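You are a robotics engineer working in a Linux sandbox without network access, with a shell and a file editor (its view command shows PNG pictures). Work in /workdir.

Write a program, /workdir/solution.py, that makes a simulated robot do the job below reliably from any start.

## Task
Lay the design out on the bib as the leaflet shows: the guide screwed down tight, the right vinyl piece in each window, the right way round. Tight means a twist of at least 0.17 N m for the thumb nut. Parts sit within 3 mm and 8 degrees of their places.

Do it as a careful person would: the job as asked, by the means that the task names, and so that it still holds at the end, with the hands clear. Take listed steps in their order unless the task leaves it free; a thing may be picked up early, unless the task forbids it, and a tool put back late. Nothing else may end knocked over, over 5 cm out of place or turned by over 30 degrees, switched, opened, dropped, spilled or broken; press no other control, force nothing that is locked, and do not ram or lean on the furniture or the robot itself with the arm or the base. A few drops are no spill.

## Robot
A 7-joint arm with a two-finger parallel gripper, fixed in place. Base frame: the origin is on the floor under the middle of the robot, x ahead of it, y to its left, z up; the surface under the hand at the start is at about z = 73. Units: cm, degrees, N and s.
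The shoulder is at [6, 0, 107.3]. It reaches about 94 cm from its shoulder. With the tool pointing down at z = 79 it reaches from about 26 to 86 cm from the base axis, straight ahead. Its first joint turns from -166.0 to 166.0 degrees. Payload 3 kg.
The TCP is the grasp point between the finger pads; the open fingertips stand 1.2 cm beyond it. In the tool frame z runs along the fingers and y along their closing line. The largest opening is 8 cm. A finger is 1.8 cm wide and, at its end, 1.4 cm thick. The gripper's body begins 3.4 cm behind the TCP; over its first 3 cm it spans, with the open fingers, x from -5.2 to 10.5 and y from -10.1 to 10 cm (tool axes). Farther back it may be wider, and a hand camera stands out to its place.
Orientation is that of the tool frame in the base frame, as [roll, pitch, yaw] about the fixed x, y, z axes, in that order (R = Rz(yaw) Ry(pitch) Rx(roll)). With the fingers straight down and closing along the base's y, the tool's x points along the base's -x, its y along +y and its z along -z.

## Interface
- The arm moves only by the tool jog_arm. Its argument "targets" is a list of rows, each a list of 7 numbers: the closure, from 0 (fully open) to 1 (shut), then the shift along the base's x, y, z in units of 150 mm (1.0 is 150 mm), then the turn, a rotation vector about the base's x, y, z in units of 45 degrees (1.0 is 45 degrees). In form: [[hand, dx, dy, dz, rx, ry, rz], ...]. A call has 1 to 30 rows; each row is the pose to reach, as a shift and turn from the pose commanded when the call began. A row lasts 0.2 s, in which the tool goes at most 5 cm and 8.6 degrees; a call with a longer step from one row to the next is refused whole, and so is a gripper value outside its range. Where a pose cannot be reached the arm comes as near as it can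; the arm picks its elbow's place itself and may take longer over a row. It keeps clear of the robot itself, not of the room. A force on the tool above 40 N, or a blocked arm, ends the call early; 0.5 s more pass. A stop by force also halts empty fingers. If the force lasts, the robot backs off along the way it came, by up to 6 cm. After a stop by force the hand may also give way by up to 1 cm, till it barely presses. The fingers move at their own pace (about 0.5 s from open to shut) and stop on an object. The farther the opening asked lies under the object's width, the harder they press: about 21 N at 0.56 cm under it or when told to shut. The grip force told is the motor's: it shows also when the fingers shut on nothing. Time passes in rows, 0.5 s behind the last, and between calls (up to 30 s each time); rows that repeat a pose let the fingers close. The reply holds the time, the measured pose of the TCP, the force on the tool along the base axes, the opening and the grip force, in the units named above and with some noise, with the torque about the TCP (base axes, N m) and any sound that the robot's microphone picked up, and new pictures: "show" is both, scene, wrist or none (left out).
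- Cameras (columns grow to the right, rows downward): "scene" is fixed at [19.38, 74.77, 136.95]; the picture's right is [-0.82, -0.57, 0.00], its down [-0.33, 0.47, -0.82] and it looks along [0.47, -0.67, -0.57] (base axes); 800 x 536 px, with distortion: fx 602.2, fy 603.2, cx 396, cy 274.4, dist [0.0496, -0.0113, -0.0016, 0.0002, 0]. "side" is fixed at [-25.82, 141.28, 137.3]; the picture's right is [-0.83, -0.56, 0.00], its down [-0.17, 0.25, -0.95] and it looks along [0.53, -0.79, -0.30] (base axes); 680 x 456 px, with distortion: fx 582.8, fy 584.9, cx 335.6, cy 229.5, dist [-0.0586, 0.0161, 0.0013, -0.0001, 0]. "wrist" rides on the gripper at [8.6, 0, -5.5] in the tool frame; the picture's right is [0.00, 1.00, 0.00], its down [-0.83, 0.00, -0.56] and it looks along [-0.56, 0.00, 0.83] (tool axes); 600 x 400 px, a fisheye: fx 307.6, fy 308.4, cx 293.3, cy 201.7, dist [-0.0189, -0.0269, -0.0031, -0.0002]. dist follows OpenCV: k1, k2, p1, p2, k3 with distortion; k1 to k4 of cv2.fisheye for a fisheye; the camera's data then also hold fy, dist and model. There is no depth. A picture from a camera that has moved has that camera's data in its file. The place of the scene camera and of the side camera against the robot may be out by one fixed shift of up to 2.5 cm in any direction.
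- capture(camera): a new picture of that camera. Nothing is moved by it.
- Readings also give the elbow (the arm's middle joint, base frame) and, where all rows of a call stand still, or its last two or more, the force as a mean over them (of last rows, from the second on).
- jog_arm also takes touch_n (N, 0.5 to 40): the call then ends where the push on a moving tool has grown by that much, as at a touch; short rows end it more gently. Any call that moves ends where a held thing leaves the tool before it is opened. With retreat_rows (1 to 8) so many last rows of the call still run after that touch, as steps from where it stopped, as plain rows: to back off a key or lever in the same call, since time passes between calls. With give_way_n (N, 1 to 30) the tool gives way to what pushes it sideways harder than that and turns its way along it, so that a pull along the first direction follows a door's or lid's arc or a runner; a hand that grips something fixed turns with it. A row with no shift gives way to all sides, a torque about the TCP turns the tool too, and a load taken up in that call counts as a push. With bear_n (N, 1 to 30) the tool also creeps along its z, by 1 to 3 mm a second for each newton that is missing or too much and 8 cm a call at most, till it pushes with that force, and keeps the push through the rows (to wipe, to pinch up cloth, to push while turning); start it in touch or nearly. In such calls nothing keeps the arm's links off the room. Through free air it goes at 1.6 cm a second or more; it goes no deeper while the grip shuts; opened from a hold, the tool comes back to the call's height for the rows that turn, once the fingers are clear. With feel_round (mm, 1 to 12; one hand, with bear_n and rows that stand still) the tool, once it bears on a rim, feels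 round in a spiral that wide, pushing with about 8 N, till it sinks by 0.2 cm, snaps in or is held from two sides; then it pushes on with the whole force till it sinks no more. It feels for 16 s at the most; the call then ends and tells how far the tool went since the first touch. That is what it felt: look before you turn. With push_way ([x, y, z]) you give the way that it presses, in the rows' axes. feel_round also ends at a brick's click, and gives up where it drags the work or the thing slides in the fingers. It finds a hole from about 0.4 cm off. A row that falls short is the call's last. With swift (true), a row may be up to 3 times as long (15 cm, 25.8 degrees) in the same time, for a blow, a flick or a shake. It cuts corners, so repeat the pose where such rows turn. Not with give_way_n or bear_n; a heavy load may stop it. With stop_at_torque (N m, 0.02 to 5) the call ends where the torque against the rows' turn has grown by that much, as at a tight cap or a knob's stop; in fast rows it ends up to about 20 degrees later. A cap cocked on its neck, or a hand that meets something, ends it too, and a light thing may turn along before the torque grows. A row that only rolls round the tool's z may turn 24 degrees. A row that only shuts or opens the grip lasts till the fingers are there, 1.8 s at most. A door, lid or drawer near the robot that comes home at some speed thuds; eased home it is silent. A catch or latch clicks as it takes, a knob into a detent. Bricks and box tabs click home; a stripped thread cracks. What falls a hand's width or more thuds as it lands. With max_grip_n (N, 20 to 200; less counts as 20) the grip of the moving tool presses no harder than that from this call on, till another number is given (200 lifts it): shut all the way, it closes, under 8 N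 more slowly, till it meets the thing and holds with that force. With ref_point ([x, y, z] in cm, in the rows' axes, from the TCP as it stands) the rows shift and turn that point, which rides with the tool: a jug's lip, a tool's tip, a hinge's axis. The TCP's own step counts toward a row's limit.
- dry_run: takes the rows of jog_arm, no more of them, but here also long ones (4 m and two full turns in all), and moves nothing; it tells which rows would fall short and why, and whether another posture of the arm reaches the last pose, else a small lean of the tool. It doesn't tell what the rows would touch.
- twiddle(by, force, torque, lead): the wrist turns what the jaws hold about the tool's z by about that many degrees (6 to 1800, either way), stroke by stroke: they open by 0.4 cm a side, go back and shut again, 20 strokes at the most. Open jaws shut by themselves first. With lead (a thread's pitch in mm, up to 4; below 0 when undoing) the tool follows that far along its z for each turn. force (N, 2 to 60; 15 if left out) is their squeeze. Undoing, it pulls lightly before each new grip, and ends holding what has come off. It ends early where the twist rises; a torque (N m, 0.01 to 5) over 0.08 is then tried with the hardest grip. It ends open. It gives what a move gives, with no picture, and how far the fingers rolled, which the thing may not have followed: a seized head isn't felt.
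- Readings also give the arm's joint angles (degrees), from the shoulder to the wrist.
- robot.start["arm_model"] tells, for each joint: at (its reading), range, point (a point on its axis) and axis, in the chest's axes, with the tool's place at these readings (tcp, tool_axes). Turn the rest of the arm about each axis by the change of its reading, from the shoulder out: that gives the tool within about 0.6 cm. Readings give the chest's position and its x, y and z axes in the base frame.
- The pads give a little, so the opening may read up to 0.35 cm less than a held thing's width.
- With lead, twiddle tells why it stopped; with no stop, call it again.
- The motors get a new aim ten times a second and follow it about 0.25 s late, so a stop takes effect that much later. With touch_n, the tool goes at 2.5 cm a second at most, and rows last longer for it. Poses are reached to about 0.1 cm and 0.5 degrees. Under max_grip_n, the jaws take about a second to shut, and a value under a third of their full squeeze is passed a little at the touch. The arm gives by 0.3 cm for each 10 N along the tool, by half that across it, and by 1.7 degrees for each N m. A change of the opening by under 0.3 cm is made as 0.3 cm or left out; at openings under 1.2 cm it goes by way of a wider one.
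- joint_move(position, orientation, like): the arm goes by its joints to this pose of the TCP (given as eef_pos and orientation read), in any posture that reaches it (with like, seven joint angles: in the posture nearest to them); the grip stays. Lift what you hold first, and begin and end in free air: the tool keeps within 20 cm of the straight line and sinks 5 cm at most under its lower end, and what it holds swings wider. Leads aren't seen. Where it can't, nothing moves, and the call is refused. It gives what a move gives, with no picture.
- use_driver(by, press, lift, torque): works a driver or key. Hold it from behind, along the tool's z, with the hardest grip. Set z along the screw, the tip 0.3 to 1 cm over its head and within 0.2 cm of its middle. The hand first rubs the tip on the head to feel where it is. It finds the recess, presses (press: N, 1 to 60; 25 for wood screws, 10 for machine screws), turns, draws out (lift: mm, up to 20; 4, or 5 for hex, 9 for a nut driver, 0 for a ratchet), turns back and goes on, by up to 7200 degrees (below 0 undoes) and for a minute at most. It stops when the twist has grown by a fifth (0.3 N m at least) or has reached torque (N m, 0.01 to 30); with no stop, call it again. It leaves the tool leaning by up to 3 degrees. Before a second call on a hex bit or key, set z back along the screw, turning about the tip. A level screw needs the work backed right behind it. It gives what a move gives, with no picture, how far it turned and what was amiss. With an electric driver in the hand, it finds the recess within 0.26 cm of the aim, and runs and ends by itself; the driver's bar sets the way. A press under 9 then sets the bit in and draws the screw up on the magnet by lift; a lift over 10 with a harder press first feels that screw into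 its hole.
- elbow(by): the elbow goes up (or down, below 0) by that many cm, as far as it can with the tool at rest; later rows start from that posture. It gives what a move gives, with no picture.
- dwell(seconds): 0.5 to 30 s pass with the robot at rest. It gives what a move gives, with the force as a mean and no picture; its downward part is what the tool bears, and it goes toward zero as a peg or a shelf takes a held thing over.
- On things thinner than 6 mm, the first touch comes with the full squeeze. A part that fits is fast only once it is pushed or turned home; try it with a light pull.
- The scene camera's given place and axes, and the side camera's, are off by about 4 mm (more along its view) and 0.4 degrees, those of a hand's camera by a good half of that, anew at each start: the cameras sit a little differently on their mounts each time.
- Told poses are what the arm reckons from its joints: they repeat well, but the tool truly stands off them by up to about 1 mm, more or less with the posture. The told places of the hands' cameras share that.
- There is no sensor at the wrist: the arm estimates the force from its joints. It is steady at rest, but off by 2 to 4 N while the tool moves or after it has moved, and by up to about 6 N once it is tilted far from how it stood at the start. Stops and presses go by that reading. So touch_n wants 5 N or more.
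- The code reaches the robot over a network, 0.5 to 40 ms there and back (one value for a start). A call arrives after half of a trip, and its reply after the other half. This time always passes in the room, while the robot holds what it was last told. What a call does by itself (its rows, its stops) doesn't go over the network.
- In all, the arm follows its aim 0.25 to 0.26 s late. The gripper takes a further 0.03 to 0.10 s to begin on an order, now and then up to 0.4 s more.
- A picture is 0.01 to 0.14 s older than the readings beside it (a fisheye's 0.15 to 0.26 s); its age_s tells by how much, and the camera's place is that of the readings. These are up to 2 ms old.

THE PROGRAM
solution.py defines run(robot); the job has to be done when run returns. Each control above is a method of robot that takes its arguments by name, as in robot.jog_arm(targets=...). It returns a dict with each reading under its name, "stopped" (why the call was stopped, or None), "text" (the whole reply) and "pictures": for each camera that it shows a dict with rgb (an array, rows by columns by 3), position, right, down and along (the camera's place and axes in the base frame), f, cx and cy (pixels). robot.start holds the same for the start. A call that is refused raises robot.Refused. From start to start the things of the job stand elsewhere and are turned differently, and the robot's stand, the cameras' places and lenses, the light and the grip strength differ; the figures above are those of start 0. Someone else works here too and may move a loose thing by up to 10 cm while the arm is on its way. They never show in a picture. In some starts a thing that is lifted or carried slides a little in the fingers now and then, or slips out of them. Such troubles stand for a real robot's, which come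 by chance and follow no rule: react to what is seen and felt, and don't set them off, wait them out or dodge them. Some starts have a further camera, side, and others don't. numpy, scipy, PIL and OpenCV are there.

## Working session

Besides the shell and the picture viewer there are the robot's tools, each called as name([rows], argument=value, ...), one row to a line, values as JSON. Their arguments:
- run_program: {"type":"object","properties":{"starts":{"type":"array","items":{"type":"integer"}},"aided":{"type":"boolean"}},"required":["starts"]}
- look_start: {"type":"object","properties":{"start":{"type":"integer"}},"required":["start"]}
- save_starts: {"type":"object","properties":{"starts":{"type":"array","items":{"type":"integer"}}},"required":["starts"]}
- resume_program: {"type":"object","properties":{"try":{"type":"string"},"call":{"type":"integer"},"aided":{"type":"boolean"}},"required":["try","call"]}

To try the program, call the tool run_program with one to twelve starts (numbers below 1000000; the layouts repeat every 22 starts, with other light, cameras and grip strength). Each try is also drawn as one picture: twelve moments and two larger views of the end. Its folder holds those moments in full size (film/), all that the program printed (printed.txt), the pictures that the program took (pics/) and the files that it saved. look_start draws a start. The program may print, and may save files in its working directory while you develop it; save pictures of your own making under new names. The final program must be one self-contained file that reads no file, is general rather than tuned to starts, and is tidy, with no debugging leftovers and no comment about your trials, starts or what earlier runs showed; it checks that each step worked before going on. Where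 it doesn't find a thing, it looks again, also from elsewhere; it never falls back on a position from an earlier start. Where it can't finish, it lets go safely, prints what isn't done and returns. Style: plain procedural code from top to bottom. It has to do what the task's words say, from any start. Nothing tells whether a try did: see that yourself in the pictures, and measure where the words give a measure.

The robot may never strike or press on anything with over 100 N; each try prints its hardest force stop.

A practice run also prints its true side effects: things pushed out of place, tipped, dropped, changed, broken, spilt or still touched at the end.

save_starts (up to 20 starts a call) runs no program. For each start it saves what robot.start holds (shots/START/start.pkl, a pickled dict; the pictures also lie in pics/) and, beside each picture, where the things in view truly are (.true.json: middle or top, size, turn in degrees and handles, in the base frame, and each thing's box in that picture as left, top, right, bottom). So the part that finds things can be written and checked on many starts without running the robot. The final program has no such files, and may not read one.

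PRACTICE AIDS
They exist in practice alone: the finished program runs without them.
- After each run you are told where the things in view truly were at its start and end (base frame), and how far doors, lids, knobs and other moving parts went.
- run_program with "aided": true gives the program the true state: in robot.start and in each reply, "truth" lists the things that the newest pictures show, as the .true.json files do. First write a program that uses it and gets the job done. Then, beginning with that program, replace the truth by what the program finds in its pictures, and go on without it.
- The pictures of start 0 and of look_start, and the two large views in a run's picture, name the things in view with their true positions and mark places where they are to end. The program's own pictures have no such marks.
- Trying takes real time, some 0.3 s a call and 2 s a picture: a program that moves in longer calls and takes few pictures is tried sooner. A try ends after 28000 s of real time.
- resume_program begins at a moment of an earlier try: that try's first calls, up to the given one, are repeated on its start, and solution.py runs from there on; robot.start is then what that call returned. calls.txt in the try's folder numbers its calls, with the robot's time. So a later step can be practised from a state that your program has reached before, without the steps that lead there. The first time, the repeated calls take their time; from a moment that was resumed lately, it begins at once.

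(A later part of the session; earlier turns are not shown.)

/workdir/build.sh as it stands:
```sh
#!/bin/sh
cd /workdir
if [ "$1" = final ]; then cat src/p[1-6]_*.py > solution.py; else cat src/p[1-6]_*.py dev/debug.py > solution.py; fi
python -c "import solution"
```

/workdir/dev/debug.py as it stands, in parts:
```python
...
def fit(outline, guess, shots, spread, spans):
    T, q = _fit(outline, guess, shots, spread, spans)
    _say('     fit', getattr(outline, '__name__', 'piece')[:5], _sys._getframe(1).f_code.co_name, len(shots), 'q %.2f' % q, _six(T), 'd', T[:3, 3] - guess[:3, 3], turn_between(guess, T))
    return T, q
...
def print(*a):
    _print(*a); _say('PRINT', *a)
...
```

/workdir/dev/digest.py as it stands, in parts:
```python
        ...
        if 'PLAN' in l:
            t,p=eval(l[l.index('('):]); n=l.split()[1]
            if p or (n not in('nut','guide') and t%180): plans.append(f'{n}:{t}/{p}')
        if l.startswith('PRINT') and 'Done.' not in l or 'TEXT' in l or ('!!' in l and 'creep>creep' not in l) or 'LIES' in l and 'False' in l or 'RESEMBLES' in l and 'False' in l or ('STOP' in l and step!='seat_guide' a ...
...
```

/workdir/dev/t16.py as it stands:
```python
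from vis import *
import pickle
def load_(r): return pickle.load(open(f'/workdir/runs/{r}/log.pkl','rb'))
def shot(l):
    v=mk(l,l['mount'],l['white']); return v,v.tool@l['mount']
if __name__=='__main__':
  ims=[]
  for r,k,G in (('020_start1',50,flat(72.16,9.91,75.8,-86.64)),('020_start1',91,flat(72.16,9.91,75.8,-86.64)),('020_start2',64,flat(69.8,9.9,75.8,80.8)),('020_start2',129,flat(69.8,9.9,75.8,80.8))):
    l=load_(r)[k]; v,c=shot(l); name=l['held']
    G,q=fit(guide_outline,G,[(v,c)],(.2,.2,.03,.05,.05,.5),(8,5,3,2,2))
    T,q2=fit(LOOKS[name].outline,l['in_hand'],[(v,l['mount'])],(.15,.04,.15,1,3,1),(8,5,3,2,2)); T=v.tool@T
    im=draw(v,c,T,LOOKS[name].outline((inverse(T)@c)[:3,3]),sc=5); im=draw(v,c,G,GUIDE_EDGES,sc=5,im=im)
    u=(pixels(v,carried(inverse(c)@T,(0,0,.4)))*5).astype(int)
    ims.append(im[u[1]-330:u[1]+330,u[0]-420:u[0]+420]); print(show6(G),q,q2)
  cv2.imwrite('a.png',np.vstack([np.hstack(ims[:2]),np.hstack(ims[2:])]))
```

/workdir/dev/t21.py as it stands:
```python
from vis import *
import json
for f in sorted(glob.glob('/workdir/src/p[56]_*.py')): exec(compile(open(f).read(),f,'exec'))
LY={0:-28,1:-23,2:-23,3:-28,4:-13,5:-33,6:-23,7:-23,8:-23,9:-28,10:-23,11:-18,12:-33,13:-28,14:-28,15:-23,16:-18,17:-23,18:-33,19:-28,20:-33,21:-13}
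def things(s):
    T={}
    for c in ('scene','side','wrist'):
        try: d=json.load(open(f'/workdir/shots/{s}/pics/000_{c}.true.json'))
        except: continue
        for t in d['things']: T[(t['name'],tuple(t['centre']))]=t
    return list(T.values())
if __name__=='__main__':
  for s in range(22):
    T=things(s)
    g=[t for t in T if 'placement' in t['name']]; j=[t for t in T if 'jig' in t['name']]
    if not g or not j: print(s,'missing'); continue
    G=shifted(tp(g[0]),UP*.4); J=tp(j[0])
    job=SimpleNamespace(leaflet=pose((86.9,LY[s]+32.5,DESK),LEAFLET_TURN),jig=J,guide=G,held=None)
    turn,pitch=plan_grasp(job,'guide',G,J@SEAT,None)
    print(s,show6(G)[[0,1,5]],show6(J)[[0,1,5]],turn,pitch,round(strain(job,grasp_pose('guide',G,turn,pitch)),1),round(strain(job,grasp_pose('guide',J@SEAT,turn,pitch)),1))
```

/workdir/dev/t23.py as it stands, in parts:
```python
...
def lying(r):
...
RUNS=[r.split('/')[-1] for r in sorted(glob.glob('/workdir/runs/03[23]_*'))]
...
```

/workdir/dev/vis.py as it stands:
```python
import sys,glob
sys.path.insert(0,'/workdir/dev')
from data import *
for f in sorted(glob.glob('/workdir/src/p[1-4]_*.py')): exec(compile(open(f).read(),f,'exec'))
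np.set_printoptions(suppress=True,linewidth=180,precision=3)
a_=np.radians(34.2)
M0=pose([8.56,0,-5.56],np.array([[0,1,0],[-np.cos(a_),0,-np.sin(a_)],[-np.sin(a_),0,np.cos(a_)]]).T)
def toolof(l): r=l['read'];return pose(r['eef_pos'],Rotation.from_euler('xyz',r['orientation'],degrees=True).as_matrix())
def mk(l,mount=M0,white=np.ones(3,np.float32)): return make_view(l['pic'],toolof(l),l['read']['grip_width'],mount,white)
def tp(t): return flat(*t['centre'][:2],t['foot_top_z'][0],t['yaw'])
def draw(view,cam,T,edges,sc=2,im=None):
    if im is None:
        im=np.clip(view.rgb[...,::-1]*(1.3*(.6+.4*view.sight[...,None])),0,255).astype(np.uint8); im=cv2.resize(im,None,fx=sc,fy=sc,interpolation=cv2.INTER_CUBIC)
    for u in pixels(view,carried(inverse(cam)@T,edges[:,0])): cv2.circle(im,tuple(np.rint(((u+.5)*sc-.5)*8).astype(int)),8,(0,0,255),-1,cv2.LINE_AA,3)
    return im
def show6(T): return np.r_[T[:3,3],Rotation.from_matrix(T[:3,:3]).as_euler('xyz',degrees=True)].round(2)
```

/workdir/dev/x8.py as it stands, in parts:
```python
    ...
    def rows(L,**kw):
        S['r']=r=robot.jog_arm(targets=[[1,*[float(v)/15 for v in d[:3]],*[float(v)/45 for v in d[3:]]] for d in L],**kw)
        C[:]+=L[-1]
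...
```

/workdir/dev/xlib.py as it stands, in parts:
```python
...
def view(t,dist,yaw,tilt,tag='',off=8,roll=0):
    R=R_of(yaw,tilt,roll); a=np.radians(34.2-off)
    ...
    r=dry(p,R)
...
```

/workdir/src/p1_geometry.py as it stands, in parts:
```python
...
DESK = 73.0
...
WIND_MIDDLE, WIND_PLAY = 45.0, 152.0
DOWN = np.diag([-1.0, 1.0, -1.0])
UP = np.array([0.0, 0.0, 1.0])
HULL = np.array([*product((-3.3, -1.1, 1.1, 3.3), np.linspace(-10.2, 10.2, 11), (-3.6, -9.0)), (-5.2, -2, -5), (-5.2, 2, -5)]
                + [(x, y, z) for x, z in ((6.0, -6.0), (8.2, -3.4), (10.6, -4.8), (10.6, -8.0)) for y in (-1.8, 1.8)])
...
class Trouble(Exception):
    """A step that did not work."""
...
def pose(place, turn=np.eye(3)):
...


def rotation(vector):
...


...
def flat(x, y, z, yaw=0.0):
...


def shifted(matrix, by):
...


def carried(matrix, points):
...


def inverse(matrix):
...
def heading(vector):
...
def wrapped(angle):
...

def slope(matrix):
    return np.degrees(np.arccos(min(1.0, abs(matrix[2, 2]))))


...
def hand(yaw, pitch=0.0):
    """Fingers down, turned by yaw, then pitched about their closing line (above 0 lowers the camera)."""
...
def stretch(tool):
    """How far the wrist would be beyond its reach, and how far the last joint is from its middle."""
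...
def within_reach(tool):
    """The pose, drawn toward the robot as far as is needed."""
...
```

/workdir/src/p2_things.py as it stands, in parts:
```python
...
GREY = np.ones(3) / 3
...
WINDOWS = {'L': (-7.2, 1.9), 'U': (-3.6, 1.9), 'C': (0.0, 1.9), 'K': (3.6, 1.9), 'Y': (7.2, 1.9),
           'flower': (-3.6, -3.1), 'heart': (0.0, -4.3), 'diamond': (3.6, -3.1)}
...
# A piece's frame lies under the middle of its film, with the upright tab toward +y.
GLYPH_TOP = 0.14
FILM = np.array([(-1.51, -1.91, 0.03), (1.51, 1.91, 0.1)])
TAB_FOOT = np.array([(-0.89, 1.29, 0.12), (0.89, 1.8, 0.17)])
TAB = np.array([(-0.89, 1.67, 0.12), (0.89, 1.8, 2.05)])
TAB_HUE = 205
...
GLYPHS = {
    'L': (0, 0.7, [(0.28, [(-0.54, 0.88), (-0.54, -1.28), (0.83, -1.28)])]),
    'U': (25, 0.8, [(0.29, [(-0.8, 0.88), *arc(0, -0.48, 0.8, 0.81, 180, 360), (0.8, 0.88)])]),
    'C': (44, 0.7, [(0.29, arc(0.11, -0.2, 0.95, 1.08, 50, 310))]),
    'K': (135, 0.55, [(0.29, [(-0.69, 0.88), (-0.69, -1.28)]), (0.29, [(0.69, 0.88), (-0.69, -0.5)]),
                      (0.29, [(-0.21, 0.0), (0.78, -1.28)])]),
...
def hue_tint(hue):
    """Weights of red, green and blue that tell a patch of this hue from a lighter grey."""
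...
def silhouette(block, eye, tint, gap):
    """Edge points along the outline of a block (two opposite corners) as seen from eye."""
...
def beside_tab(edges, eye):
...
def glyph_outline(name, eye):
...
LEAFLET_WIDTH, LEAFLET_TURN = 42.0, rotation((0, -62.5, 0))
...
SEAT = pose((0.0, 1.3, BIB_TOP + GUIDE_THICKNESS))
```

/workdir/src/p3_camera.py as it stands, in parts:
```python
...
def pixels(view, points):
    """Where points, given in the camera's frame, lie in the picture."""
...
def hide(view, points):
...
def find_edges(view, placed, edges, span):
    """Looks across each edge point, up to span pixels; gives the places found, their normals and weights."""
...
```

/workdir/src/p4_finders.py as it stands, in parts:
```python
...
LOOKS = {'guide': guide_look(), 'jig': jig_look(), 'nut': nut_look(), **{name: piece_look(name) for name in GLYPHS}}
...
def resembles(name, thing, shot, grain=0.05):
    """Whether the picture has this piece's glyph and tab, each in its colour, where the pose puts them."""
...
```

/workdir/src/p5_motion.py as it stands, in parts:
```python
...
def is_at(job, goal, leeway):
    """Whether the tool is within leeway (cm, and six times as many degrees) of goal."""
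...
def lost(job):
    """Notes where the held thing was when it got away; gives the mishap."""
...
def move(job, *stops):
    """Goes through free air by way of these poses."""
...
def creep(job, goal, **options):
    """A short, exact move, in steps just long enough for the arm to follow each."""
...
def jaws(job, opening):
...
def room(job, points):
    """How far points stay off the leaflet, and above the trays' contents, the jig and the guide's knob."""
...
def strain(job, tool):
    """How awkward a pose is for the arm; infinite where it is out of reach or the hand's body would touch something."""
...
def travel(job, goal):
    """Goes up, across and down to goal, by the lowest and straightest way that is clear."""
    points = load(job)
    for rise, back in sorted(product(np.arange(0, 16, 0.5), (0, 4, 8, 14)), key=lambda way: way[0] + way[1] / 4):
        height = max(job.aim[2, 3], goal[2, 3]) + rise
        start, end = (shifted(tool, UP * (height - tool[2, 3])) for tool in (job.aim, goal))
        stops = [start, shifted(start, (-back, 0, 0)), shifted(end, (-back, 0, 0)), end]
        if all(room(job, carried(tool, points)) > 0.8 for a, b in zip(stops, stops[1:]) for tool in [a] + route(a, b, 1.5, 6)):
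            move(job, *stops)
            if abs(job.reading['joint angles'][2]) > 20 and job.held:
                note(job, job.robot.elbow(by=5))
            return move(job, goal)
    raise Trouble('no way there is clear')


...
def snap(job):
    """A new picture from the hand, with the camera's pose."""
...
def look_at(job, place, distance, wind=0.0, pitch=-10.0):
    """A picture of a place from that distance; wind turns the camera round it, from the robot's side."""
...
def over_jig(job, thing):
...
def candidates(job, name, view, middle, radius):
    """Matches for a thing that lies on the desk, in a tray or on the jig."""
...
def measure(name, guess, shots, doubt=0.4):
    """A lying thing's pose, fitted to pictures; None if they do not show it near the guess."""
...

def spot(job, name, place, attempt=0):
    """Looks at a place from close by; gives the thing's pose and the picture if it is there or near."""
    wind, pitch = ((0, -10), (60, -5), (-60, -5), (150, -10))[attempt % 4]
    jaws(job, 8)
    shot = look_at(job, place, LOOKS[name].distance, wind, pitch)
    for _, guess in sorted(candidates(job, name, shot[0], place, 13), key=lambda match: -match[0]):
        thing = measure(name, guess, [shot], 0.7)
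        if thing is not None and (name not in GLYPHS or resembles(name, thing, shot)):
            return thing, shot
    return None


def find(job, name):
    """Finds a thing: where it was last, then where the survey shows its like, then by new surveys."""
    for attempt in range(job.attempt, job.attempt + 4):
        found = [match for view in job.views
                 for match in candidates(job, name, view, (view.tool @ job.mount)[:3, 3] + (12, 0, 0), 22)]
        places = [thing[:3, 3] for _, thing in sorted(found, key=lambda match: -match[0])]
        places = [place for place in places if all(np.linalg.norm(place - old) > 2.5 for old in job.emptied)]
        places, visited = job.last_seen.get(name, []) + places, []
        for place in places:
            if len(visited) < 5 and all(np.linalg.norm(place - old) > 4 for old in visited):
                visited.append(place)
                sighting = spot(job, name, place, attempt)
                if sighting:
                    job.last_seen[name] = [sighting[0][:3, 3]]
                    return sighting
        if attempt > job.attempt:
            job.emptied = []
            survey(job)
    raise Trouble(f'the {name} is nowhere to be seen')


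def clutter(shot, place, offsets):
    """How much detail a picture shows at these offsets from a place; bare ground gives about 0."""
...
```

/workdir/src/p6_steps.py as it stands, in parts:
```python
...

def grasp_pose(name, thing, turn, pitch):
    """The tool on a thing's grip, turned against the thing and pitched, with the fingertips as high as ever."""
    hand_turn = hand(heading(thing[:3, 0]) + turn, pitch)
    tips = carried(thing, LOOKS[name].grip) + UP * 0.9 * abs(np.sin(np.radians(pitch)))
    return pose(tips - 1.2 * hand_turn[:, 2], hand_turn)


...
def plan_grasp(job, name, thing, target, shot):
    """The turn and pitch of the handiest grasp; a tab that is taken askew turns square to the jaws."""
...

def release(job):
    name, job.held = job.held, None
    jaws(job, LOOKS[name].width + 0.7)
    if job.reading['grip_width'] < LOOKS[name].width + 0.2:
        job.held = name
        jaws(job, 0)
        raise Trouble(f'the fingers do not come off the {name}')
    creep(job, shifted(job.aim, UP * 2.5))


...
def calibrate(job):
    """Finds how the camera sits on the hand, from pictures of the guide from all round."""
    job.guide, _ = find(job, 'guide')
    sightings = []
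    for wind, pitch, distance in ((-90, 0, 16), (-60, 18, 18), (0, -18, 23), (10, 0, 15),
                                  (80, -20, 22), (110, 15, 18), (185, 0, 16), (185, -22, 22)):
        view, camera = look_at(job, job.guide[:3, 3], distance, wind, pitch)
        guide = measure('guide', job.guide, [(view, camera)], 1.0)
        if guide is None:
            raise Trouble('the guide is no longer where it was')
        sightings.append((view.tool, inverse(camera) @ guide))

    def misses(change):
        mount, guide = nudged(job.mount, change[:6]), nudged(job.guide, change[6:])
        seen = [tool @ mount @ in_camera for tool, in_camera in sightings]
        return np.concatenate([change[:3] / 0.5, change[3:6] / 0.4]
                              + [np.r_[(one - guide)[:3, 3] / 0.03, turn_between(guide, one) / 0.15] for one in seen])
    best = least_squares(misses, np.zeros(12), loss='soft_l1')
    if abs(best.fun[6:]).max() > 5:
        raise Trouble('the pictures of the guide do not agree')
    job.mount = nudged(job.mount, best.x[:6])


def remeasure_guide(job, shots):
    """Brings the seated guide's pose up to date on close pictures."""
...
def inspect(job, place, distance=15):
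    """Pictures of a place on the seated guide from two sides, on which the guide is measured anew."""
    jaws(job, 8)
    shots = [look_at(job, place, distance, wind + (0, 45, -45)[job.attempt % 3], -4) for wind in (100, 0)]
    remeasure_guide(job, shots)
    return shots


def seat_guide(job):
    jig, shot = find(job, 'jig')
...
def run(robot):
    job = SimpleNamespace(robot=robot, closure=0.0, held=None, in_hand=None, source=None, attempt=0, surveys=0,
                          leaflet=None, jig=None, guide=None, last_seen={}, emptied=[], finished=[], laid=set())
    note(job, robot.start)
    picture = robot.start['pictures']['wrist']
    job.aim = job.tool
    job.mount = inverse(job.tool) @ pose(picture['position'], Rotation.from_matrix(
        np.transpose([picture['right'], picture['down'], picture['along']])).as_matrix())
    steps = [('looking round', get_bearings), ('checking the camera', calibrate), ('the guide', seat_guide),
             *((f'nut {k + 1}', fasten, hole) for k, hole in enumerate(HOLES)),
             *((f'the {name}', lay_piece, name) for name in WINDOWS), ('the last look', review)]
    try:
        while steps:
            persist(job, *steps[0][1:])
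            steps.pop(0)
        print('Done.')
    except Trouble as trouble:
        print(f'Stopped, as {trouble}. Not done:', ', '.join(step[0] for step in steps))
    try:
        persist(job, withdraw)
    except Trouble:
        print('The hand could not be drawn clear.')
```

```bash
cd /workdir && sed -i 's/\[(0.28, \[(-0.54, 0.88), (-0.54, -1.28), (0.83, -1.28)\])\]/[(0.28, [(-0.6, 0.87), (-0.6, -1.29), (0.77, -1.29)])]/' src/p2_things.py && cd dev && cat > t29.py <<'EOF'
from t23 import *
import t25, vis
S=[s for r in RUNS for s in lying(r)]
items=[(n,sh,T,(.3,.3,.3,.01,.01,3)) for r,k,n,sh,T in S]+[(h[2],h[3],h[6],(.3,.1,.3,.01,.01,.01)) for h in t25.H if h[7]==1]
items=[(n,sh,fit(LOOKS[n].outline,T,[sh],sp,(8,5,3,2,2)),sp) for n,sh,T,sp in items]
items=[(n,sh,T,sp) for n,sh,(T,q),sp in items if q>.85]
print(len(items))
# linear model: params = glyph z, film z0, film z1, film hx, film hy, foot z0, foot z1, foot y0, foot hx, tab z1, tab y0, tab y1, tab hx, glyph grow
names='gz fz0 fz1 fhx fhy oz0 oz1 oy0 ohx tz1 ty0 ty1 thx grow'.split()
A=np.zeros((14,14));b=np.zeros(14);rows=[]
for n,sh,T,sp in items:
    v,c=sh; placed=inverse(c)@T; eye=inverse(placed)[:3,3]
    g=glyph_outline(n,eye); f=beside_tab(silhouette(FILM, eye, 1.5 * GREY, 0.3), eye); o=beside_tab(silhouette(TAB_FOOT, eye, hue_tint(TAB_HUE), 0.15),eye); t=silhouette(TAB, eye, hue_tint(TAB_HUE), 0.2); t=t[t[:,0,2]>.7]
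    E=np.concatenate([g,f,o,t]); kind=np.repeat([0,1,2,3],[len(g),len(f),len(o),len(t)])
    found,across,w,seen=find_edges(v,placed,E,3)
    P=E[:,0]; O=E[:,2]; at=pixels(v,carried(placed,P))
    J=np.stack([((pixels(v,carried(placed,P+.01*u))-at)*across).sum(1)/.01 for u in np.eye(3)],1)
    d=((found-at)*across).sum(1)
    K=np.zeros((len(E),14))
    K[:,0]=(kind==0)*J[:,2]; K[:,13]=(kind==0)*(J*O).sum(1)
    K[:,1]=(kind==1)*(O[:,2]<0)*J[:,2]; K[:,2]=(kind==1)*(O[:,2]>0)*J[:,2]; K[:,3]=(kind==1)*O[:,0]*J[:,0]; K[:,4]=(kind==1)*O[:,1]*J[:,1]
    K[:,5]=(kind==2)*(O[:,2]<0)*J[:,2]; K[:,6]=(kind==2)*(O[:,2]>0)*J[:,2]; K[:,7]=(kind==2)*(O[:,1]<0)*J[:,1]; K[:,8]=(kind==2)*O[:,0]*J[:,0]
    K[:,9]=(kind==3)*(O[:,2]>0)*J[:,2]; K[:,10]=(kind==3)*(O[:,1]<0)*J[:,1]; K[:,11]=(kind==3)*(O[:,1]>0)*J[:,1]; K[:,12]=(kind==3)*O[:,0]*J[:,0]
    Q=np.c_[J,(J[:,1]*P[:,0]-J[:,0]*P[:,1])*(sp[5]>1)]
    rows.append((K,Q,d,w))
x=np.zeros(14); prior=np.diag(np.array([.05,.05,1e-4,.002,.002,.05,.05,.05,.05,.1,.05,.05,.05,.05])**-2.)
Y=[np.zeros(4) for _ in rows]
for it in range(8):
    A=prior.copy(); b=np.zeros(14); cost=0
    for i,(K,Q,d,w) in enumerate(rows):
        r=d-K@x-Q@Y[i]; W=w/(1+(r/.4)**2)/.16/20; cost+=(w*np.log1p((r/.4)**2)).sum()
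        N=np.linalg.inv(Q.T*W@Q+1e-6*np.eye(4)); KQ=K.T*W@Q
        A+=K.T*W@K-KQ@N@KQ.T; b+=K.T@(W*d)-KQ@N@(Q.T@(W*d))
        rows[i]=(K,Q,d,w); Y[i]=(N,W)
    x=np.linalg.solve(A,b)
    Y=[N@(Q.T@(W*(d-K@x))) for (K,Q,d,w),(N,W) in zip(rows,Y)]
    print(round(cost),dict(zip(names,x.round(3).tolist())))
EOF
python t29.py
```

```text
421
24114 {'gz': -0.015, 'fz0': 0.008, 'fz1': 0.0, 'fhx': -0.0, 'fhy': -0.001, 'oz0': 0.003, 'oz1': -0.034, 'oy0': -0.003, 'ohx': 0.003, 'tz1': -0.039, 'ty0': -0.003, 'ty1': -0.007, 'thx': -0.01, 'grow': -0.002}
21000 {'gz': -0.02, 'fz0': 0.012, 'fz1': 0.0, 'fhx': -0.001, 'fhy': -0.001, 'oz0': 0.002, 'oz1': -0.042, 'oy0': -0.004, 'ohx': 0.004, 'tz1': -0.051, 'ty0': -0.004, 'ty1': -0.009, 'thx': -0.013, 'grow': -0.003}
20555 {'gz': -0.021, 'fz0': 0.014, 'fz1': 0.0, 'fhx': -0.001, 'fhy': -0.001, 'oz0': 0.002, 'oz1': -0.045, 'oy0': -0.005, 'ohx': 0.004, 'tz1': -0.056, 'ty0': -0.004, 'ty1': -0.01, 'thx': -0.014, 'grow': -0.003}
20451 {'gz': -0.022, 'fz0': 0.015, 'fz1': 0.0, 'fhx': -0.001, 'fhy': -0.001, 'oz0': 0.002, 'oz1': -0.046, 'oy0': -0.005, 'ohx': 0.004, 'tz1': -0.057, 'ty0': -0.004, 'ty1': -0.011, 'thx': -0.014, 'grow': -0.003}
20419 {'gz': -0.022, 'fz0': 0.016, 'fz1': 0.0, 'fhx': -0.001, 'fhy': -0.0, 'oz0': 0.002, 'oz1': -0.046, 'oy0': -0.005, 'ohx': 0.004, 'tz1': -0.058, 'ty0': -0.004, 'ty1': -0.011, 'thx': -0.014, 'grow': -0.003}
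20407 {'gz': -0.022, 'fz0': 0.017, 'fz1': 0.0, 'fhx': -0.001, 'fhy': -0.0, 'oz0': 0.002, 'oz1': -0.046, 'oy0': -0.005, 'ohx': 0.004, 'tz1': -0.058, 'ty0': -0.004, 'ty1': -0.011, 'thx': -0.014, 'grow': -0.003}
20403 {'gz': -0.022, 'fz0': 0.017, 'fz1': 0.0, 'fhx': -0.001, 'fhy': -0.0, 'oz0': 0.002, 'oz1': -0.046, 'oy0': -0.005, 'ohx': 0.004, 'tz1': -0.058, 'ty0': -0.004, 'ty1': -0.011, 'thx': -0.015, 'grow': -0.003}
20401 {'gz': -0.022, 'fz0': 0.018, 'fz1': 0.0, 'fhx': -0.001, 'fhy': -0.0, 'oz0': 0.002, 'oz1': -0.046, 'oy0': -0.005, 'ohx': 0.004, 'tz1': -0.058, 'ty0': -0.004, 'ty1': -0.011, 'thx': -0.015, 'grow': -0.003}
```

```bash
cd /workdir && python - <<'EOF'
p='/workdir/src/p2_things.py'; s=open(p).read()
s=s.replace("GLYPH_TOP = 0.14","GLYPH_TOP = 0.12")
s=s.replace("(-1.51, -1.91, 0.03)","(-1.51, -1.91, 0.05)")
s=s.replace("TAB_FOOT = np.array([(-0.89, 1.29, 0.12), (0.89, 1.8, 0.17)])","TAB_FOOT = np.array([(-0.89, 1.29, 0.11), (0.89, 1.79, 0.13)])")
s=s.replace("TAB = np.array([(-0.89, 1.67, 0.12), (0.89, 1.8, 2.05)])","TAB = np.array([(-0.88, 1.67, 0.12), (0.88, 1.79, 2.0)])")
open(p,'w').write(s)
EOF
cd dev && python t23.py && python t25.py | head -1; grep -n "== lay_piece ('flower" -A8 ../runs/033_start122/trace.txt | cut -c1-200
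cat > t30.py <<'EOF'
from t21 import *
for s in range(22):
    T=things(s)
    g=[t for t in T if 'placement' in t['name']]; j=[t for t in T if 'jig' in t['name']]
    J=tp(j[0])
    job=SimpleNamespace(leaflet=pose((86.9,LY[s]+32.5,DESK),LEAFLET_TURN),jig=J,guide=J@SEAT,held=None)
    out=[]
    for t in T:
        if 'vinyl' in t['name']:
            P=tp(t)
            try: r=plan_grasp(job,'L',P,job.guide@pose((0,0,-.4)),None)
            except Trouble: r='NONE'
            if r=='NONE' or abs(r[1])>15: out.append((t['name'][6:12],t['centre'][:2],t['yaw'],r))
    print(s,sum('vinyl' in t['name'] for t in T),out)
EOF
python t30.py
```

```text
L 45 tilt bias [ 0.23 -0.45 -0.09  0.97] [0.48 1.09 0.16 0.04] rms 0.007 mean -0.0
U 40 tilt bias [-0.   -0.18 -0.03  0.97] [0.42 0.42 0.16 0.02] rms 0.013 mean -0.007
C 39 tilt bias [ 0.14 -0.2  -0.03  0.97] [0.34 0.42 0.11 0.03] rms 0.009 mean -0.003
K 39 tilt bias [ 0.15 -0.09  0.01  0.98] [0.45 0.53 0.12 0.02] rms 0.01 mean -0.003
Y 42 tilt bias [ 0.22 -0.16 -0.03  0.96] [0.47 0.37 0.2  0.02] rms 0.019 mean -0.008
flower 44 tilt bias [ 0.13  0.04 -0.01  0.97] [0.64 0.77 0.11 0.03] rms 0.013 mean -0.008
heart 36 tilt bias [ 0.15 -0.11 -0.04  0.97] [0.34 0.52 0.11 0.03] rms 0.012 mean -0.0
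diamond 36 tilt bias [ 0.08 -0.04 -0.01  0.97] [0.31 0.39 0.12 0.03] rms 0.008 mean -0.004
now med [ 0.033 -0.009  0.005  0.019 -0.496  0.046  1.   ] mad [0.067 0.027 0.014 0.151 0.375 0.137 0.   ]
471:== lay_piece ('flower',) call 513 clock 1302.2
472-#125 call 517 lay_piece>pick_up>find>spot>look_at [ 73.26 -35.9   84.24 179.9  -10.1  152.1 ] w 8.01 q3 -17.8
473-     fit piece measure 1 q 1.00 [  80.78  -39.6    73.27    0.5    -0.06 -110.97] d [ 0.01 -0.04 -0.03] [-0.23 -0.45 -0.97]
474-  RESEMBLES flower True
475-PRINT Mishap: the flower is out of reach.
476-#126 call 522 lay_piece>pick_up>find>spot>look_at [  76.29  -36.22   84.34  179.8    -5.1  -147.8 ] w 8.01 q3 -11.4
477-     fit piece measure 1 q 1.00 [  80.71  -39.48   73.28    0.81    0.37 -110.83] d [-0.07 -0.01 -0.02] [ 0.07 -0.89 -0.84]
478-  RESEMBLES flower True
479-PRINT Mishap: the flower is out of reach.
0 10 [('letter', [81.6, -35.6], 39.0, (355, 18))]
1 8 [('diamon', [83.2, -29.7], -148.0, (160, 18))]
2 8 []
3 8 []
4 10 []
5 8 [('letter', [82.4, -37.8], 46.0, (170, -39))]
6 9 []
7 8 [('letter', [81.9, -23.2], -102.0, (195, -18))]
8 8 [('letter', [83.2, -31.8], -66.0, (180, -27))]
9 10 [('flower', [82.1, -37.3], -98.0, (210, -36))]
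10 8 []
11 8 []
12 9 [('flower', [80.6, -39.5], -111.0, 'NONE')]
13 10 []
14 8 [('flower', [82.7, -35.8], 83.0, (15, -24))]
15 10 [('heart ', [80.7, -28.8], -126.0, (165, 18))]
16 8 []
17 9 [('letter', [83.0, -17.1], -45.0, (200, -18))]
18 10 [('letter', [83.4, -40.3], -19.0, (175, -27))]
19 8 [('diamon', [83.2, -28.1], -143.0, (160, 18))]
20 8 [('letter', [77.9, -41.1], -107.0, (210, -27)), ('flower', [83.6, -31.4], -167.0, (160, 18))]
21 8 []
```

```bash
cd /workdir && sed -i 's/(-1.51, -1.91, 0.05)/(-1.51, -1.91, 0.04)/' src/p2_things.py && cd dev && cat > t31.py <<'EOF'
from t21 import *
s=12;T=things(s);J=tp([t for t in T if 'jig' in t['name']][0])
job=SimpleNamespace(leaflet=pose((86.9,LY[s]+32.5,DESK),LEAFLET_TURN),jig=J,guide=J@SEAT,held=None)
P=tp([t for t in T if 'flower' in t['name']][0])
print([(t['name'],t['centre'],t['size'],t['yaw']) for t in T if np.hypot(t['centre'][0]-80,t['centre'][1]+39)<25])
for turn in (0,20,35,45,-20,-35,-45,180,200,215,225,160,145,135):
    row=[]
    for pitch in range(-54,55,9):
        g=grasp_pose('L',P,turn,pitch); b,w=stretch(g); row.append('%5.1f%s%s'%(b,'w' if w>WIND_PLAY else ' ','r' if room(job,carried(g,HULL))<.5 else ' '))
    print('%4d'%turn,' '.join(row))
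for roll in (0,4,8,12,16):
    g=grasp_pose('L',P,180,0); tip=carried(g,(0,0,1.2)); 
    print(roll,[ (round(stretch(h)[0],1),round(room(job,carried(h,HULL)),1)) for sg in (1,-1) for R in [g[:3,:3]@rotation((sg*roll,0,0))] for h in [pose(tip-1.2*R[:,2],R)]])
EOF
python t31.py
```

```text
[('vinyl heart motif', [67.6, -26.8, 74.5], [3.0, 3.8, 2.0], -95.0), ('vinyl letter', [64.9, -35.2, 74.5], [3.0, 3.8, 2.0], 4.0), ('vinyl letter', [79.0, -31.7, 74.5], [3.0, 3.8, 2.0], 46.0), ('vinyl diamond motif', [80.4, -25.4, 74.5], [3.0, 3.8, 2.0], 79.0), ('vinyl letter', [72.7, -41.9, 74.5], [3.0, 3.8, 2.0], 52.0), ('vinyl flower motif', [80.6, -39.5, 74.5], [3.0, 3.8, 2.0], -111.0), ('vinyl star motif', [59.2, -33.0, 74.5], [3.0, 3.8, 2.0], -98.0), ('transfer tray', [70.0, -33.0, 73.6], [26.0, 32.0, 1.3], -90.0)]
   0  12.0 r  10.8 r   9.7     8.7     7.9     7.2     6.8     6.5     6.4     6.5 r   6.8 r   7.2 r   7.9 r
  20  18.0 r  16.0 r  14.0    12.0    10.1     8.3     6.8     5.4     4.3     3.4 r   2.8 r   2.5 r   2.4 r
  35  22.0 r  19.4 r  16.8    14.1    11.5     9.0     6.8     4.7     3.0     1.5 r   0.5 r  -0.3 r  -0.7 r
  45  24.2 r  21.4 r  18.4    15.3    12.3     9.4     6.8     4.3     2.3     0.6 r  -0.7 r  -1.6 r  -2.1 r
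 -20   6.0 r   5.6 r   5.4     5.4     5.7     6.1     6.8     7.6     8.6w    9.8wr  11.1wr  12.5wr  14.0wr
 -35   2.1 r   2.2 r   2.6     3.2     4.1w    5.3w    6.8w    8.4w   10.2w   12.2wr  14.3wr  16.3wr  18.4wr
 -45  -0.0 r   0.3 r   1.0w    1.9w    3.2w    4.9w    6.8w    8.9w   11.2w   13.6wr  16.2wr  18.7wr  21.1wr
 180   7.9 r   7.2 r   6.8     6.5     6.4     6.5     6.8     7.2     7.9     8.7 r   9.7 r  10.8 r  12.0 r
 200   2.4 r   2.5 r   2.8     3.4     4.3     5.4     6.8     8.3    10.1    12.0 r  14.0 r  16.0 r  18.0 r
 215  -0.7 r  -0.3 r   0.5     1.5     3.0     4.7     6.8     9.0    11.5    14.1 r  16.8 r  19.4 r  22.0 r
 225  -2.1 r  -1.6 r  -0.7     0.6     2.3     4.3     6.8     9.4    12.3    15.3 r  18.4 r  21.4 r  24.2 r
 160  14.0 r  12.5 r  11.1     9.8     8.6     7.6     6.8     6.1     5.7     5.4 r   5.4 r   5.6 r   6.0 r
 145  18.4 r  16.3 r  14.3    12.2    10.2     8.4     6.8     5.3     4.1     3.2 r   2.6 r   2.2 r   2.1 r
 135  21.1 r  18.7 r  16.2    13.6    11.2     8.9     6.8     4.9     3.2     1.9 r   1.0 r   0.3 r  -0.0 r
0 [(np.float64(6.8), np.float64(3.4)), (np.float64(6.8), np.float64(3.4))]
4 [(np.float64(5.4), np.float64(2.8)), (np.float64(8.2), np.float64(2.8))]
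8 [(np.float64(4.0), np.float64(2.1)), (np.float64(9.8), np.float64(2.1))]
12 [(np.float64(2.8), np.float64(1.3)), (np.float64(11.3), np.float64(1.3))]
16 [(np.float64(1.7), np.float64(0.6)), (np.float64(12.9), np.float64(0.6))]
```

```bash
cd /workdir && cat > dev/downs.py <<'EOF'
import sys,re,glob,numpy as np
np.set_printoptions(linewidth=200,suppress=True)
D={}
for pat in sys.argv[1:]:
  for f in sorted(glob.glob(f'/workdir/runs/{pat}/trace.txt')):
    last=''
    for l in open(f):
        if l.startswith('=='): step=l.split()[1]
        if l.startswith('#'): last=l
        if 'creep DOWN' in l and '>put>' in last:
            z=float(re.search(r'\[(.*?)\]',l)[1].split()[2]); F=float(l.split()[-1][:-1]) if l.strip().endswith(']') else np.nan
            D.setdefault(step,[]).append((z,F,'STOP' in l,f.split('/')[-2][-3:]+last.split()[0])); last=''
for k,v in D.items():
    v.sort(); print(k,len(v),'pctl',np.percentile([x[0] for x in v],[0,25,50,75]).round(2)); print('   ',' '.join('%.2f/%.0f%s(%s)'%(z,F,'S'*s,n) for z,F,s,n in v if z>.11))
EOF
python dev/downs.py '03[23]_*'
```

```text
seat_guide 13 pctl [-0.02  0.    0.    0.02]
    
fasten 29 pctl [-0.11 -0.03 -0.01  0.01]
    0.48/nanS(118#46) 0.49/nanS(t10#47) 0.59/nanS(t10#46)
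lay_piece 120 pctl [-0.09  0.    0.02  0.05]
    0.13/3(118#75) 0.13/3(116#57) 0.14/5(117#56) 0.28/4(117#83) 0.29/6S(t10#112) 0.30/nanS(110#56) 0.32/nanS(116#135) 0.33/nanS(116#123) 0.35/nanS(116#68) 0.36/nanS(110#57) 0.36/4(110#61) 0.38/7(110#60) 0.39/nanS(110#59) 0.41/nanS(116#125) 0.41/nanS(t15#110) 0.42/nanS(116#124) 0.42/nanS(128#74) 0.43/nanS(116#56) 0.45/nanS(110#62) 0.73/nanS(110#58)
```

```bash
cd /workdir && python - <<'EOF'
p='/workdir/src/p6_steps.py'; s=open(p).read()
a=s.index("def grasp_pose"); b=s.index("def release(job)")
new='''def grasp_pose(name, thing, turn, pitch, roll):
    """The tool on a thing's grip, turned against the thing, pitched and rolled, with the fingertips as high as ever."""
    hand_turn = hand(heading(thing[:3, 0]) + turn, pitch) @ rotation((roll, 0, 0))
    tips = carried(thing, LOOKS[name].grip) + UP * 0.9 * sine(pitch)
    return pose(tips - 1.2 * hand_turn[:, 2], hand_turn)


def skew(turn):
    """How far a closing line is off the thing's y."""
    return wrapped(2 * turn) / 2


def plan_grasp(job, name, thing, target, shot):
    """The turn, pitch and roll of the handiest grasp; a tab that is taken askew turns square to the jaws."""
    yaw, rolls = heading(thing[:3, 0]), [0]
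    if name == 'nut':
        pads = np.array([(x, side * y, 0) for x, y, side in product((-1, 0, 1), np.arange(1.9, 3.4, 0.1), (-1, 1))])
        turns = {turn: 400 * clutter(shot, thing[:3, 3], carried(flat(0, 0, 0, yaw + turn), pads)[:, :2])
                 for turn in range(0, 360, 10)}
    elif name == 'guide':
        turns = {turn: 0.1 * abs(skew(turn)) for turn in range(0, 360, 5)}
    else:
        turns, rolls = {turn: abs(skew(turn)) for turn in range(0, 360, 5) if abs(skew(turn)) <= 35}, range(-12, 13, 3)
    for turn, tried in product(turns, job.blocked):
        turns[turn] += 40 * (abs(skew(yaw + turn - tried)) < 22)
    best = (np.inf,)
    for cost, turn, pitch, roll in sorted((cost + abs(pitch) * (0.5 + abs(pitch) / 100) + 4 * abs(roll), turn, pitch, roll)
                                          for (turn, cost), pitch, roll in product(turns.items(), range(-39, 40, 3), rolls)):
        if cost >= best[0]:
            break
        cost += strain(job, grasp_pose(name, thing, turn, pitch, roll))
        if name != 'nut' and cost < best[0]:
            held_turn = turn if name == 'guide' else turn - skew(turn)
            cost += min(strain(job, grasp_pose(name, target, held_turn, pitch, 0)), 200 if name == 'guide' else 25)
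        best = min(best, (cost, turn, pitch, roll))
    if best[0] == np.inf:
        raise Trouble(f'the {name} is out of reach')
    return best[1:]


def check_hold(job, play=0.01):
    """Measures how the held thing sits in the fingers; gives the picture with that thing masked.

    One picture tells distance poorly, so the place known from the grasp counts as long as the picture agrees with it.
    """
    look, (view, camera) = LOOKS[job.held], snap(job)
    shots, loose = [(view, job.mount)], (0.2, 0.04, 0.2, 0.3, 3, 0.3)
    firm, share = fit(look.outline, job.gripped, shots, (play, 0.03, 0.01, 0.2, 0.3, 0.2), (8, 5, 3, 2, 2))
    best = fit(look.outline, job.gripped, shots, loose, (8, 5, 3, 2, 2))
    if best[1] < 0.75:
        for slide, swing in product((0, 0.3, 0.6), (0, 4, -4, 9, -9, 16, -16)):
            guess = pose((0, 0, slide), rotation((0, swing, 0))) @ job.gripped
            best = max(best, fit(look.outline, guess, shots, loose, (12, 8, 5, 3, 2, 2)), key=lambda trial: trial[1])
    if best[1] < 0.5:
        if job.reading['grip_width'] < 0.02 + look.width / 4:
            raise lost(job)
        raise Trouble(f'the {job.held} does not sit well in the fingers')
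    job.in_hand = firm
    if share < best[1] - 0.15 or np.linalg.norm((firm - job.gripped)[::2, 3]) > 0.06 + play:
        job.in_hand = job.gripped = best[0]
    if job.held != 'guide':
        hide(view, carried(inverse(job.mount) @ job.in_hand, look.body))
    return view, camera


def pick_up(job, name, target):
    """Finds a thing and takes it, in a way that suits the target if there is one such."""
    look = LOOKS[name]
    thing, shot = find(job, name)
    turn, pitch, roll = plan_grasp(job, name, thing, target, shot)
    askew = skew(turn) if name in WINDOWS else 0
    jaws(job, look.width + 0.9 + 1.8 * sine(askew) + 2 * sine(roll))
    for height in (6, 2.5):
        travel(job, shifted(grasp_pose(name, thing, turn, pitch, roll), UP * height))
        shots = [shot, snap(job)]
        if measure(name, thing, shots[1:]) is None:
            raise Trouble(f'the {name} is no longer where it was')
        thing = fit(look.outline, thing, shots, (0.3, 0.3, 0.3, 1, 1, 3), (5, 3, 2, 2))[0]
        shot = shots[1]
    grasp = grasp_pose(name, thing, turn, pitch, roll)
    creep(job, shifted(grasp, UP * 2))
    if not is_at(job, shifted(grasp, UP * 2), 0.3):
        raise Trouble(f'the arm does not get over the {name}')
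    # The guide is taken with a fingertip on its plate, so that the pads stay clear of the knob's cap.
    touched = creep(job, shifted(grasp, -UP * 0.7 * (name == 'guide')), touch_n=7)
    if job.tool[2, 3] - grasp[2, 3] > 0.55:
        job.blocked.append(heading(thing[:3, 0]) + turn)
        raise Trouble(f'the fingers met something beside the {name}')
    if touched and name != 'guide':
        creep(job, shifted(job.tool, UP * 0.15))
    jaws(job, 0)
    job.held, job.source, job.blocked = name, job.tool, []
    job.emptied.append(thing[:3, 3])
    square = job.tool[:3, :3] @ rotation((-roll, 0, 0))
    job.in_hand = job.gripped = pose(carried(inverse(job.tool), carried(thing, look.grip)) * (1, 0, 1),
                                     square.T @ rotation(UP * (heading(thing[:3, 0]) + askew))) @ pose(-look.grip)
    if name == 'guide':
        job.guide = None
    move(job, shifted(job.aim, UP * 1.5))
    check_hold(job, 0.01 + sine(askew))
    job.gripped = job.in_hand


def holding(job, target):
    """The tool's pose that has the held thing at target."""
    return target @ inverse(job.in_hand)


def put(job, target, height):
    """Carries the held thing to that height over target, lines it up, lowers it and lets go.

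    Where it catches on a rim, it is lifted, measured again and tried a little aside.
    """
    travel(job, shifted(holding(job, target), UP * (height + 1.5)))
    check_hold(job)
    for tries, aside in enumerate(((0, 0), (0.05, 0), (-0.05, 0), (0, 0.06), (0, -0.06), (0.12, 0), (-0.12, 0))):
        creep(job, shifted(holding(job, target), UP * height))
        shot = check_hold(job)
        if job.guide is not None and over_jig(job, target):
            on_guide = inverse(job.guide) @ target
            remeasure_guide(job, [shot])
            target = job.guide @ on_guide
        tool = holding(job, target @ pose((*aside, 0)))
        creep(job, shifted(tool, UP * (height - 0.2)))
        if not is_at(job, shifted(tool, UP * (height - 0.2)), 0.2):
            raise Trouble(f'the arm does not get the {job.held} over its place')
        creep(job, tool, touch_n=8)
        if job.tool[2, 3] - tool[2, 3] < 0.12 + 0.025 * tries:
            job.last_seen[job.held] = [target[:3, 3]]
            return release(job)
        creep(job, shifted(job.aim, UP * 0.8))
    raise Trouble(f'the {job.held} does not go down into its place')


'''
s=s[:a]+new+s[b:]
s=s.replace('''        view, camera = look_at(job, job.guide[:3, 3], distance, wind, pitch)
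        guide = measure('guide', job.guide, [(view, camera)], 1.0)
        if guide is None:
            raise Trouble('the guide is no longer where it was')
        sightings.append((view.tool, inverse(camera) @ guide))
''','''        view, camera = shot = look_at(job, job.guide[:3, 3], distance, wind, pitch)
        guide = recognise(job, 'guide', shot, job.guide[:3, 3], 3)
        if guide is None:
            raise Trouble('the guide is no longer where it was')
        sightings.append((view.tool, inverse(camera) @ guide))
''')
s=s.replace("held=None, in_hand=None, source=None, attempt=0, surveys=0,","held=None, gripped=None, in_hand=None, source=None, attempt=0, surveys=0,")
s=s.replace("emptied=[], finished=[]","emptied=[], blocked=[], finished=[]")
open(p,'w').write(s)

p='/workdir/src/p5_motion.py'; s=open(p).read()
s=s.replace('''def spot(job, name, place, attempt=0):
    """Looks at a place from close by; gives the thing's pose and the picture if it is there or near."""
    wind, pitch = ((0, -10), (60, -5), (-60, -5), (150, -10))[attempt % 4]
    jaws(job, 8)
    shot = look_at(job, place, LOOKS[name].distance, wind, pitch)
    for _, guess in sorted(candidates(job, name, shot[0], place, 13), key=lambda match: -match[0]):
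        thing = measure(name, guess, [shot], 0.7)
        if thing is not None and (name not in GLYPHS or resembles(name, thing, shot)):
            return thing, shot
    return None
''','''def recognise(job, name, shot, place, radius):
    """The thing's pose, if a close picture shows it within radius of a place."""
    for _, guess in sorted(candidates(job, name, shot[0], place, radius), key=lambda match: -match[0]):
        thing = measure(name, guess, [shot], 0.7)
        if thing is not None and (name not in GLYPHS or resembles(name, thing, shot)):
            return thing
    return None
''')
s=s.replace('''                sighting = spot(job, name, place, attempt)
                if sighting:
                    job.last_seen[name] = [sighting[0][:3, 3]]
                    return sighting
''','''                jaws(job, 8)
                shot = look_at(job, place, LOOKS[name].distance, *((0, -10), (60, -5), (-60, -5), (150, -10))[attempt % 4])
                thing = recognise(job, name, shot, place, 13)
                if thing is not None:
                    job.last_seen[name] = [thing[:3, 3]]
                    return thing, shot
''')
s=s.replace("start, end = (shifted(tool, UP * (height - tool[2, 3])) for tool in (job.aim, goal))","start, end = (within_reach(shifted(tool, UP * (height - tool[2, 3]))) for tool in (job.aim, goal))")
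open(p,'w').write(s)

p='/workdir/src/p1_geometry.py'; s=open(p).read()
s=s.replace('''def slope(matrix):''','''def sine(angle):
    return abs(np.sin(np.radians(angle)))


def slope(matrix):''')
open(p,'w').write(s)
EOF
sed -i 's/held=None)/held=None,blocked=[])/' dev/t21.py dev/t30.py; cd dev; time python t30.py
```

```text
0 10 [('letter', [81.6, -35.6], 39.0, (355, 18, 0))]
1 8 [('diamon', [83.2, -29.7], -148.0, (160, 18, 0))]
2 8 []
3 8 []
4 10 []
5 8 [('letter', [82.4, -37.8], 46.0, (170, -39, 0))]
6 9 []
7 8 []
8 8 [('letter', [83.2, -31.8], -66.0, (180, -27, 0))]
9 10 [('flower', [82.1, -37.3], -98.0, (210, -36, 0))]
10 8 []
11 8 []
12 9 [('flower', [80.6, -39.5], -111.0, (215, -36, 3))]
13 10 []
14 8 [('flower', [82.7, -35.8], 83.0, (15, -24, 0))]
15 10 [('heart ', [80.7, -28.8], -126.0, (165, 18, 0))]
16 8 []
17 9 [('letter', [83.0, -17.1], -45.0, (200, -18, 0))]
18 10 [('letter', [83.4, -40.3], -19.0, (175, -27, 0))]
19 8 [('diamon', [83.2, -28.1], -143.0, (160, 18, 0))]
20 8 [('letter', [77.9, -41.1], -107.0, (210, -27, 0)), ('flower', [83.6, -31.4], -167.0, (175, 18, 3))]
21 8 []
real	0m2.974s
user	0m3.058s
sys	0m0.072s
```

```bash
cd /workdir && sed -i "s/t,p=eval(l\[l.index('('):\])/t,p,*ro=eval(l[l.index('('):])/; s/plans.append(f'{n}:{t}\/{p}')/plans.append(f'{n}:{t}\/{p}'+(f'r{ro[0]}' if any(ro) else ''))/" dev/digest.py && ./build.sh
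```

```text
(no output)
```

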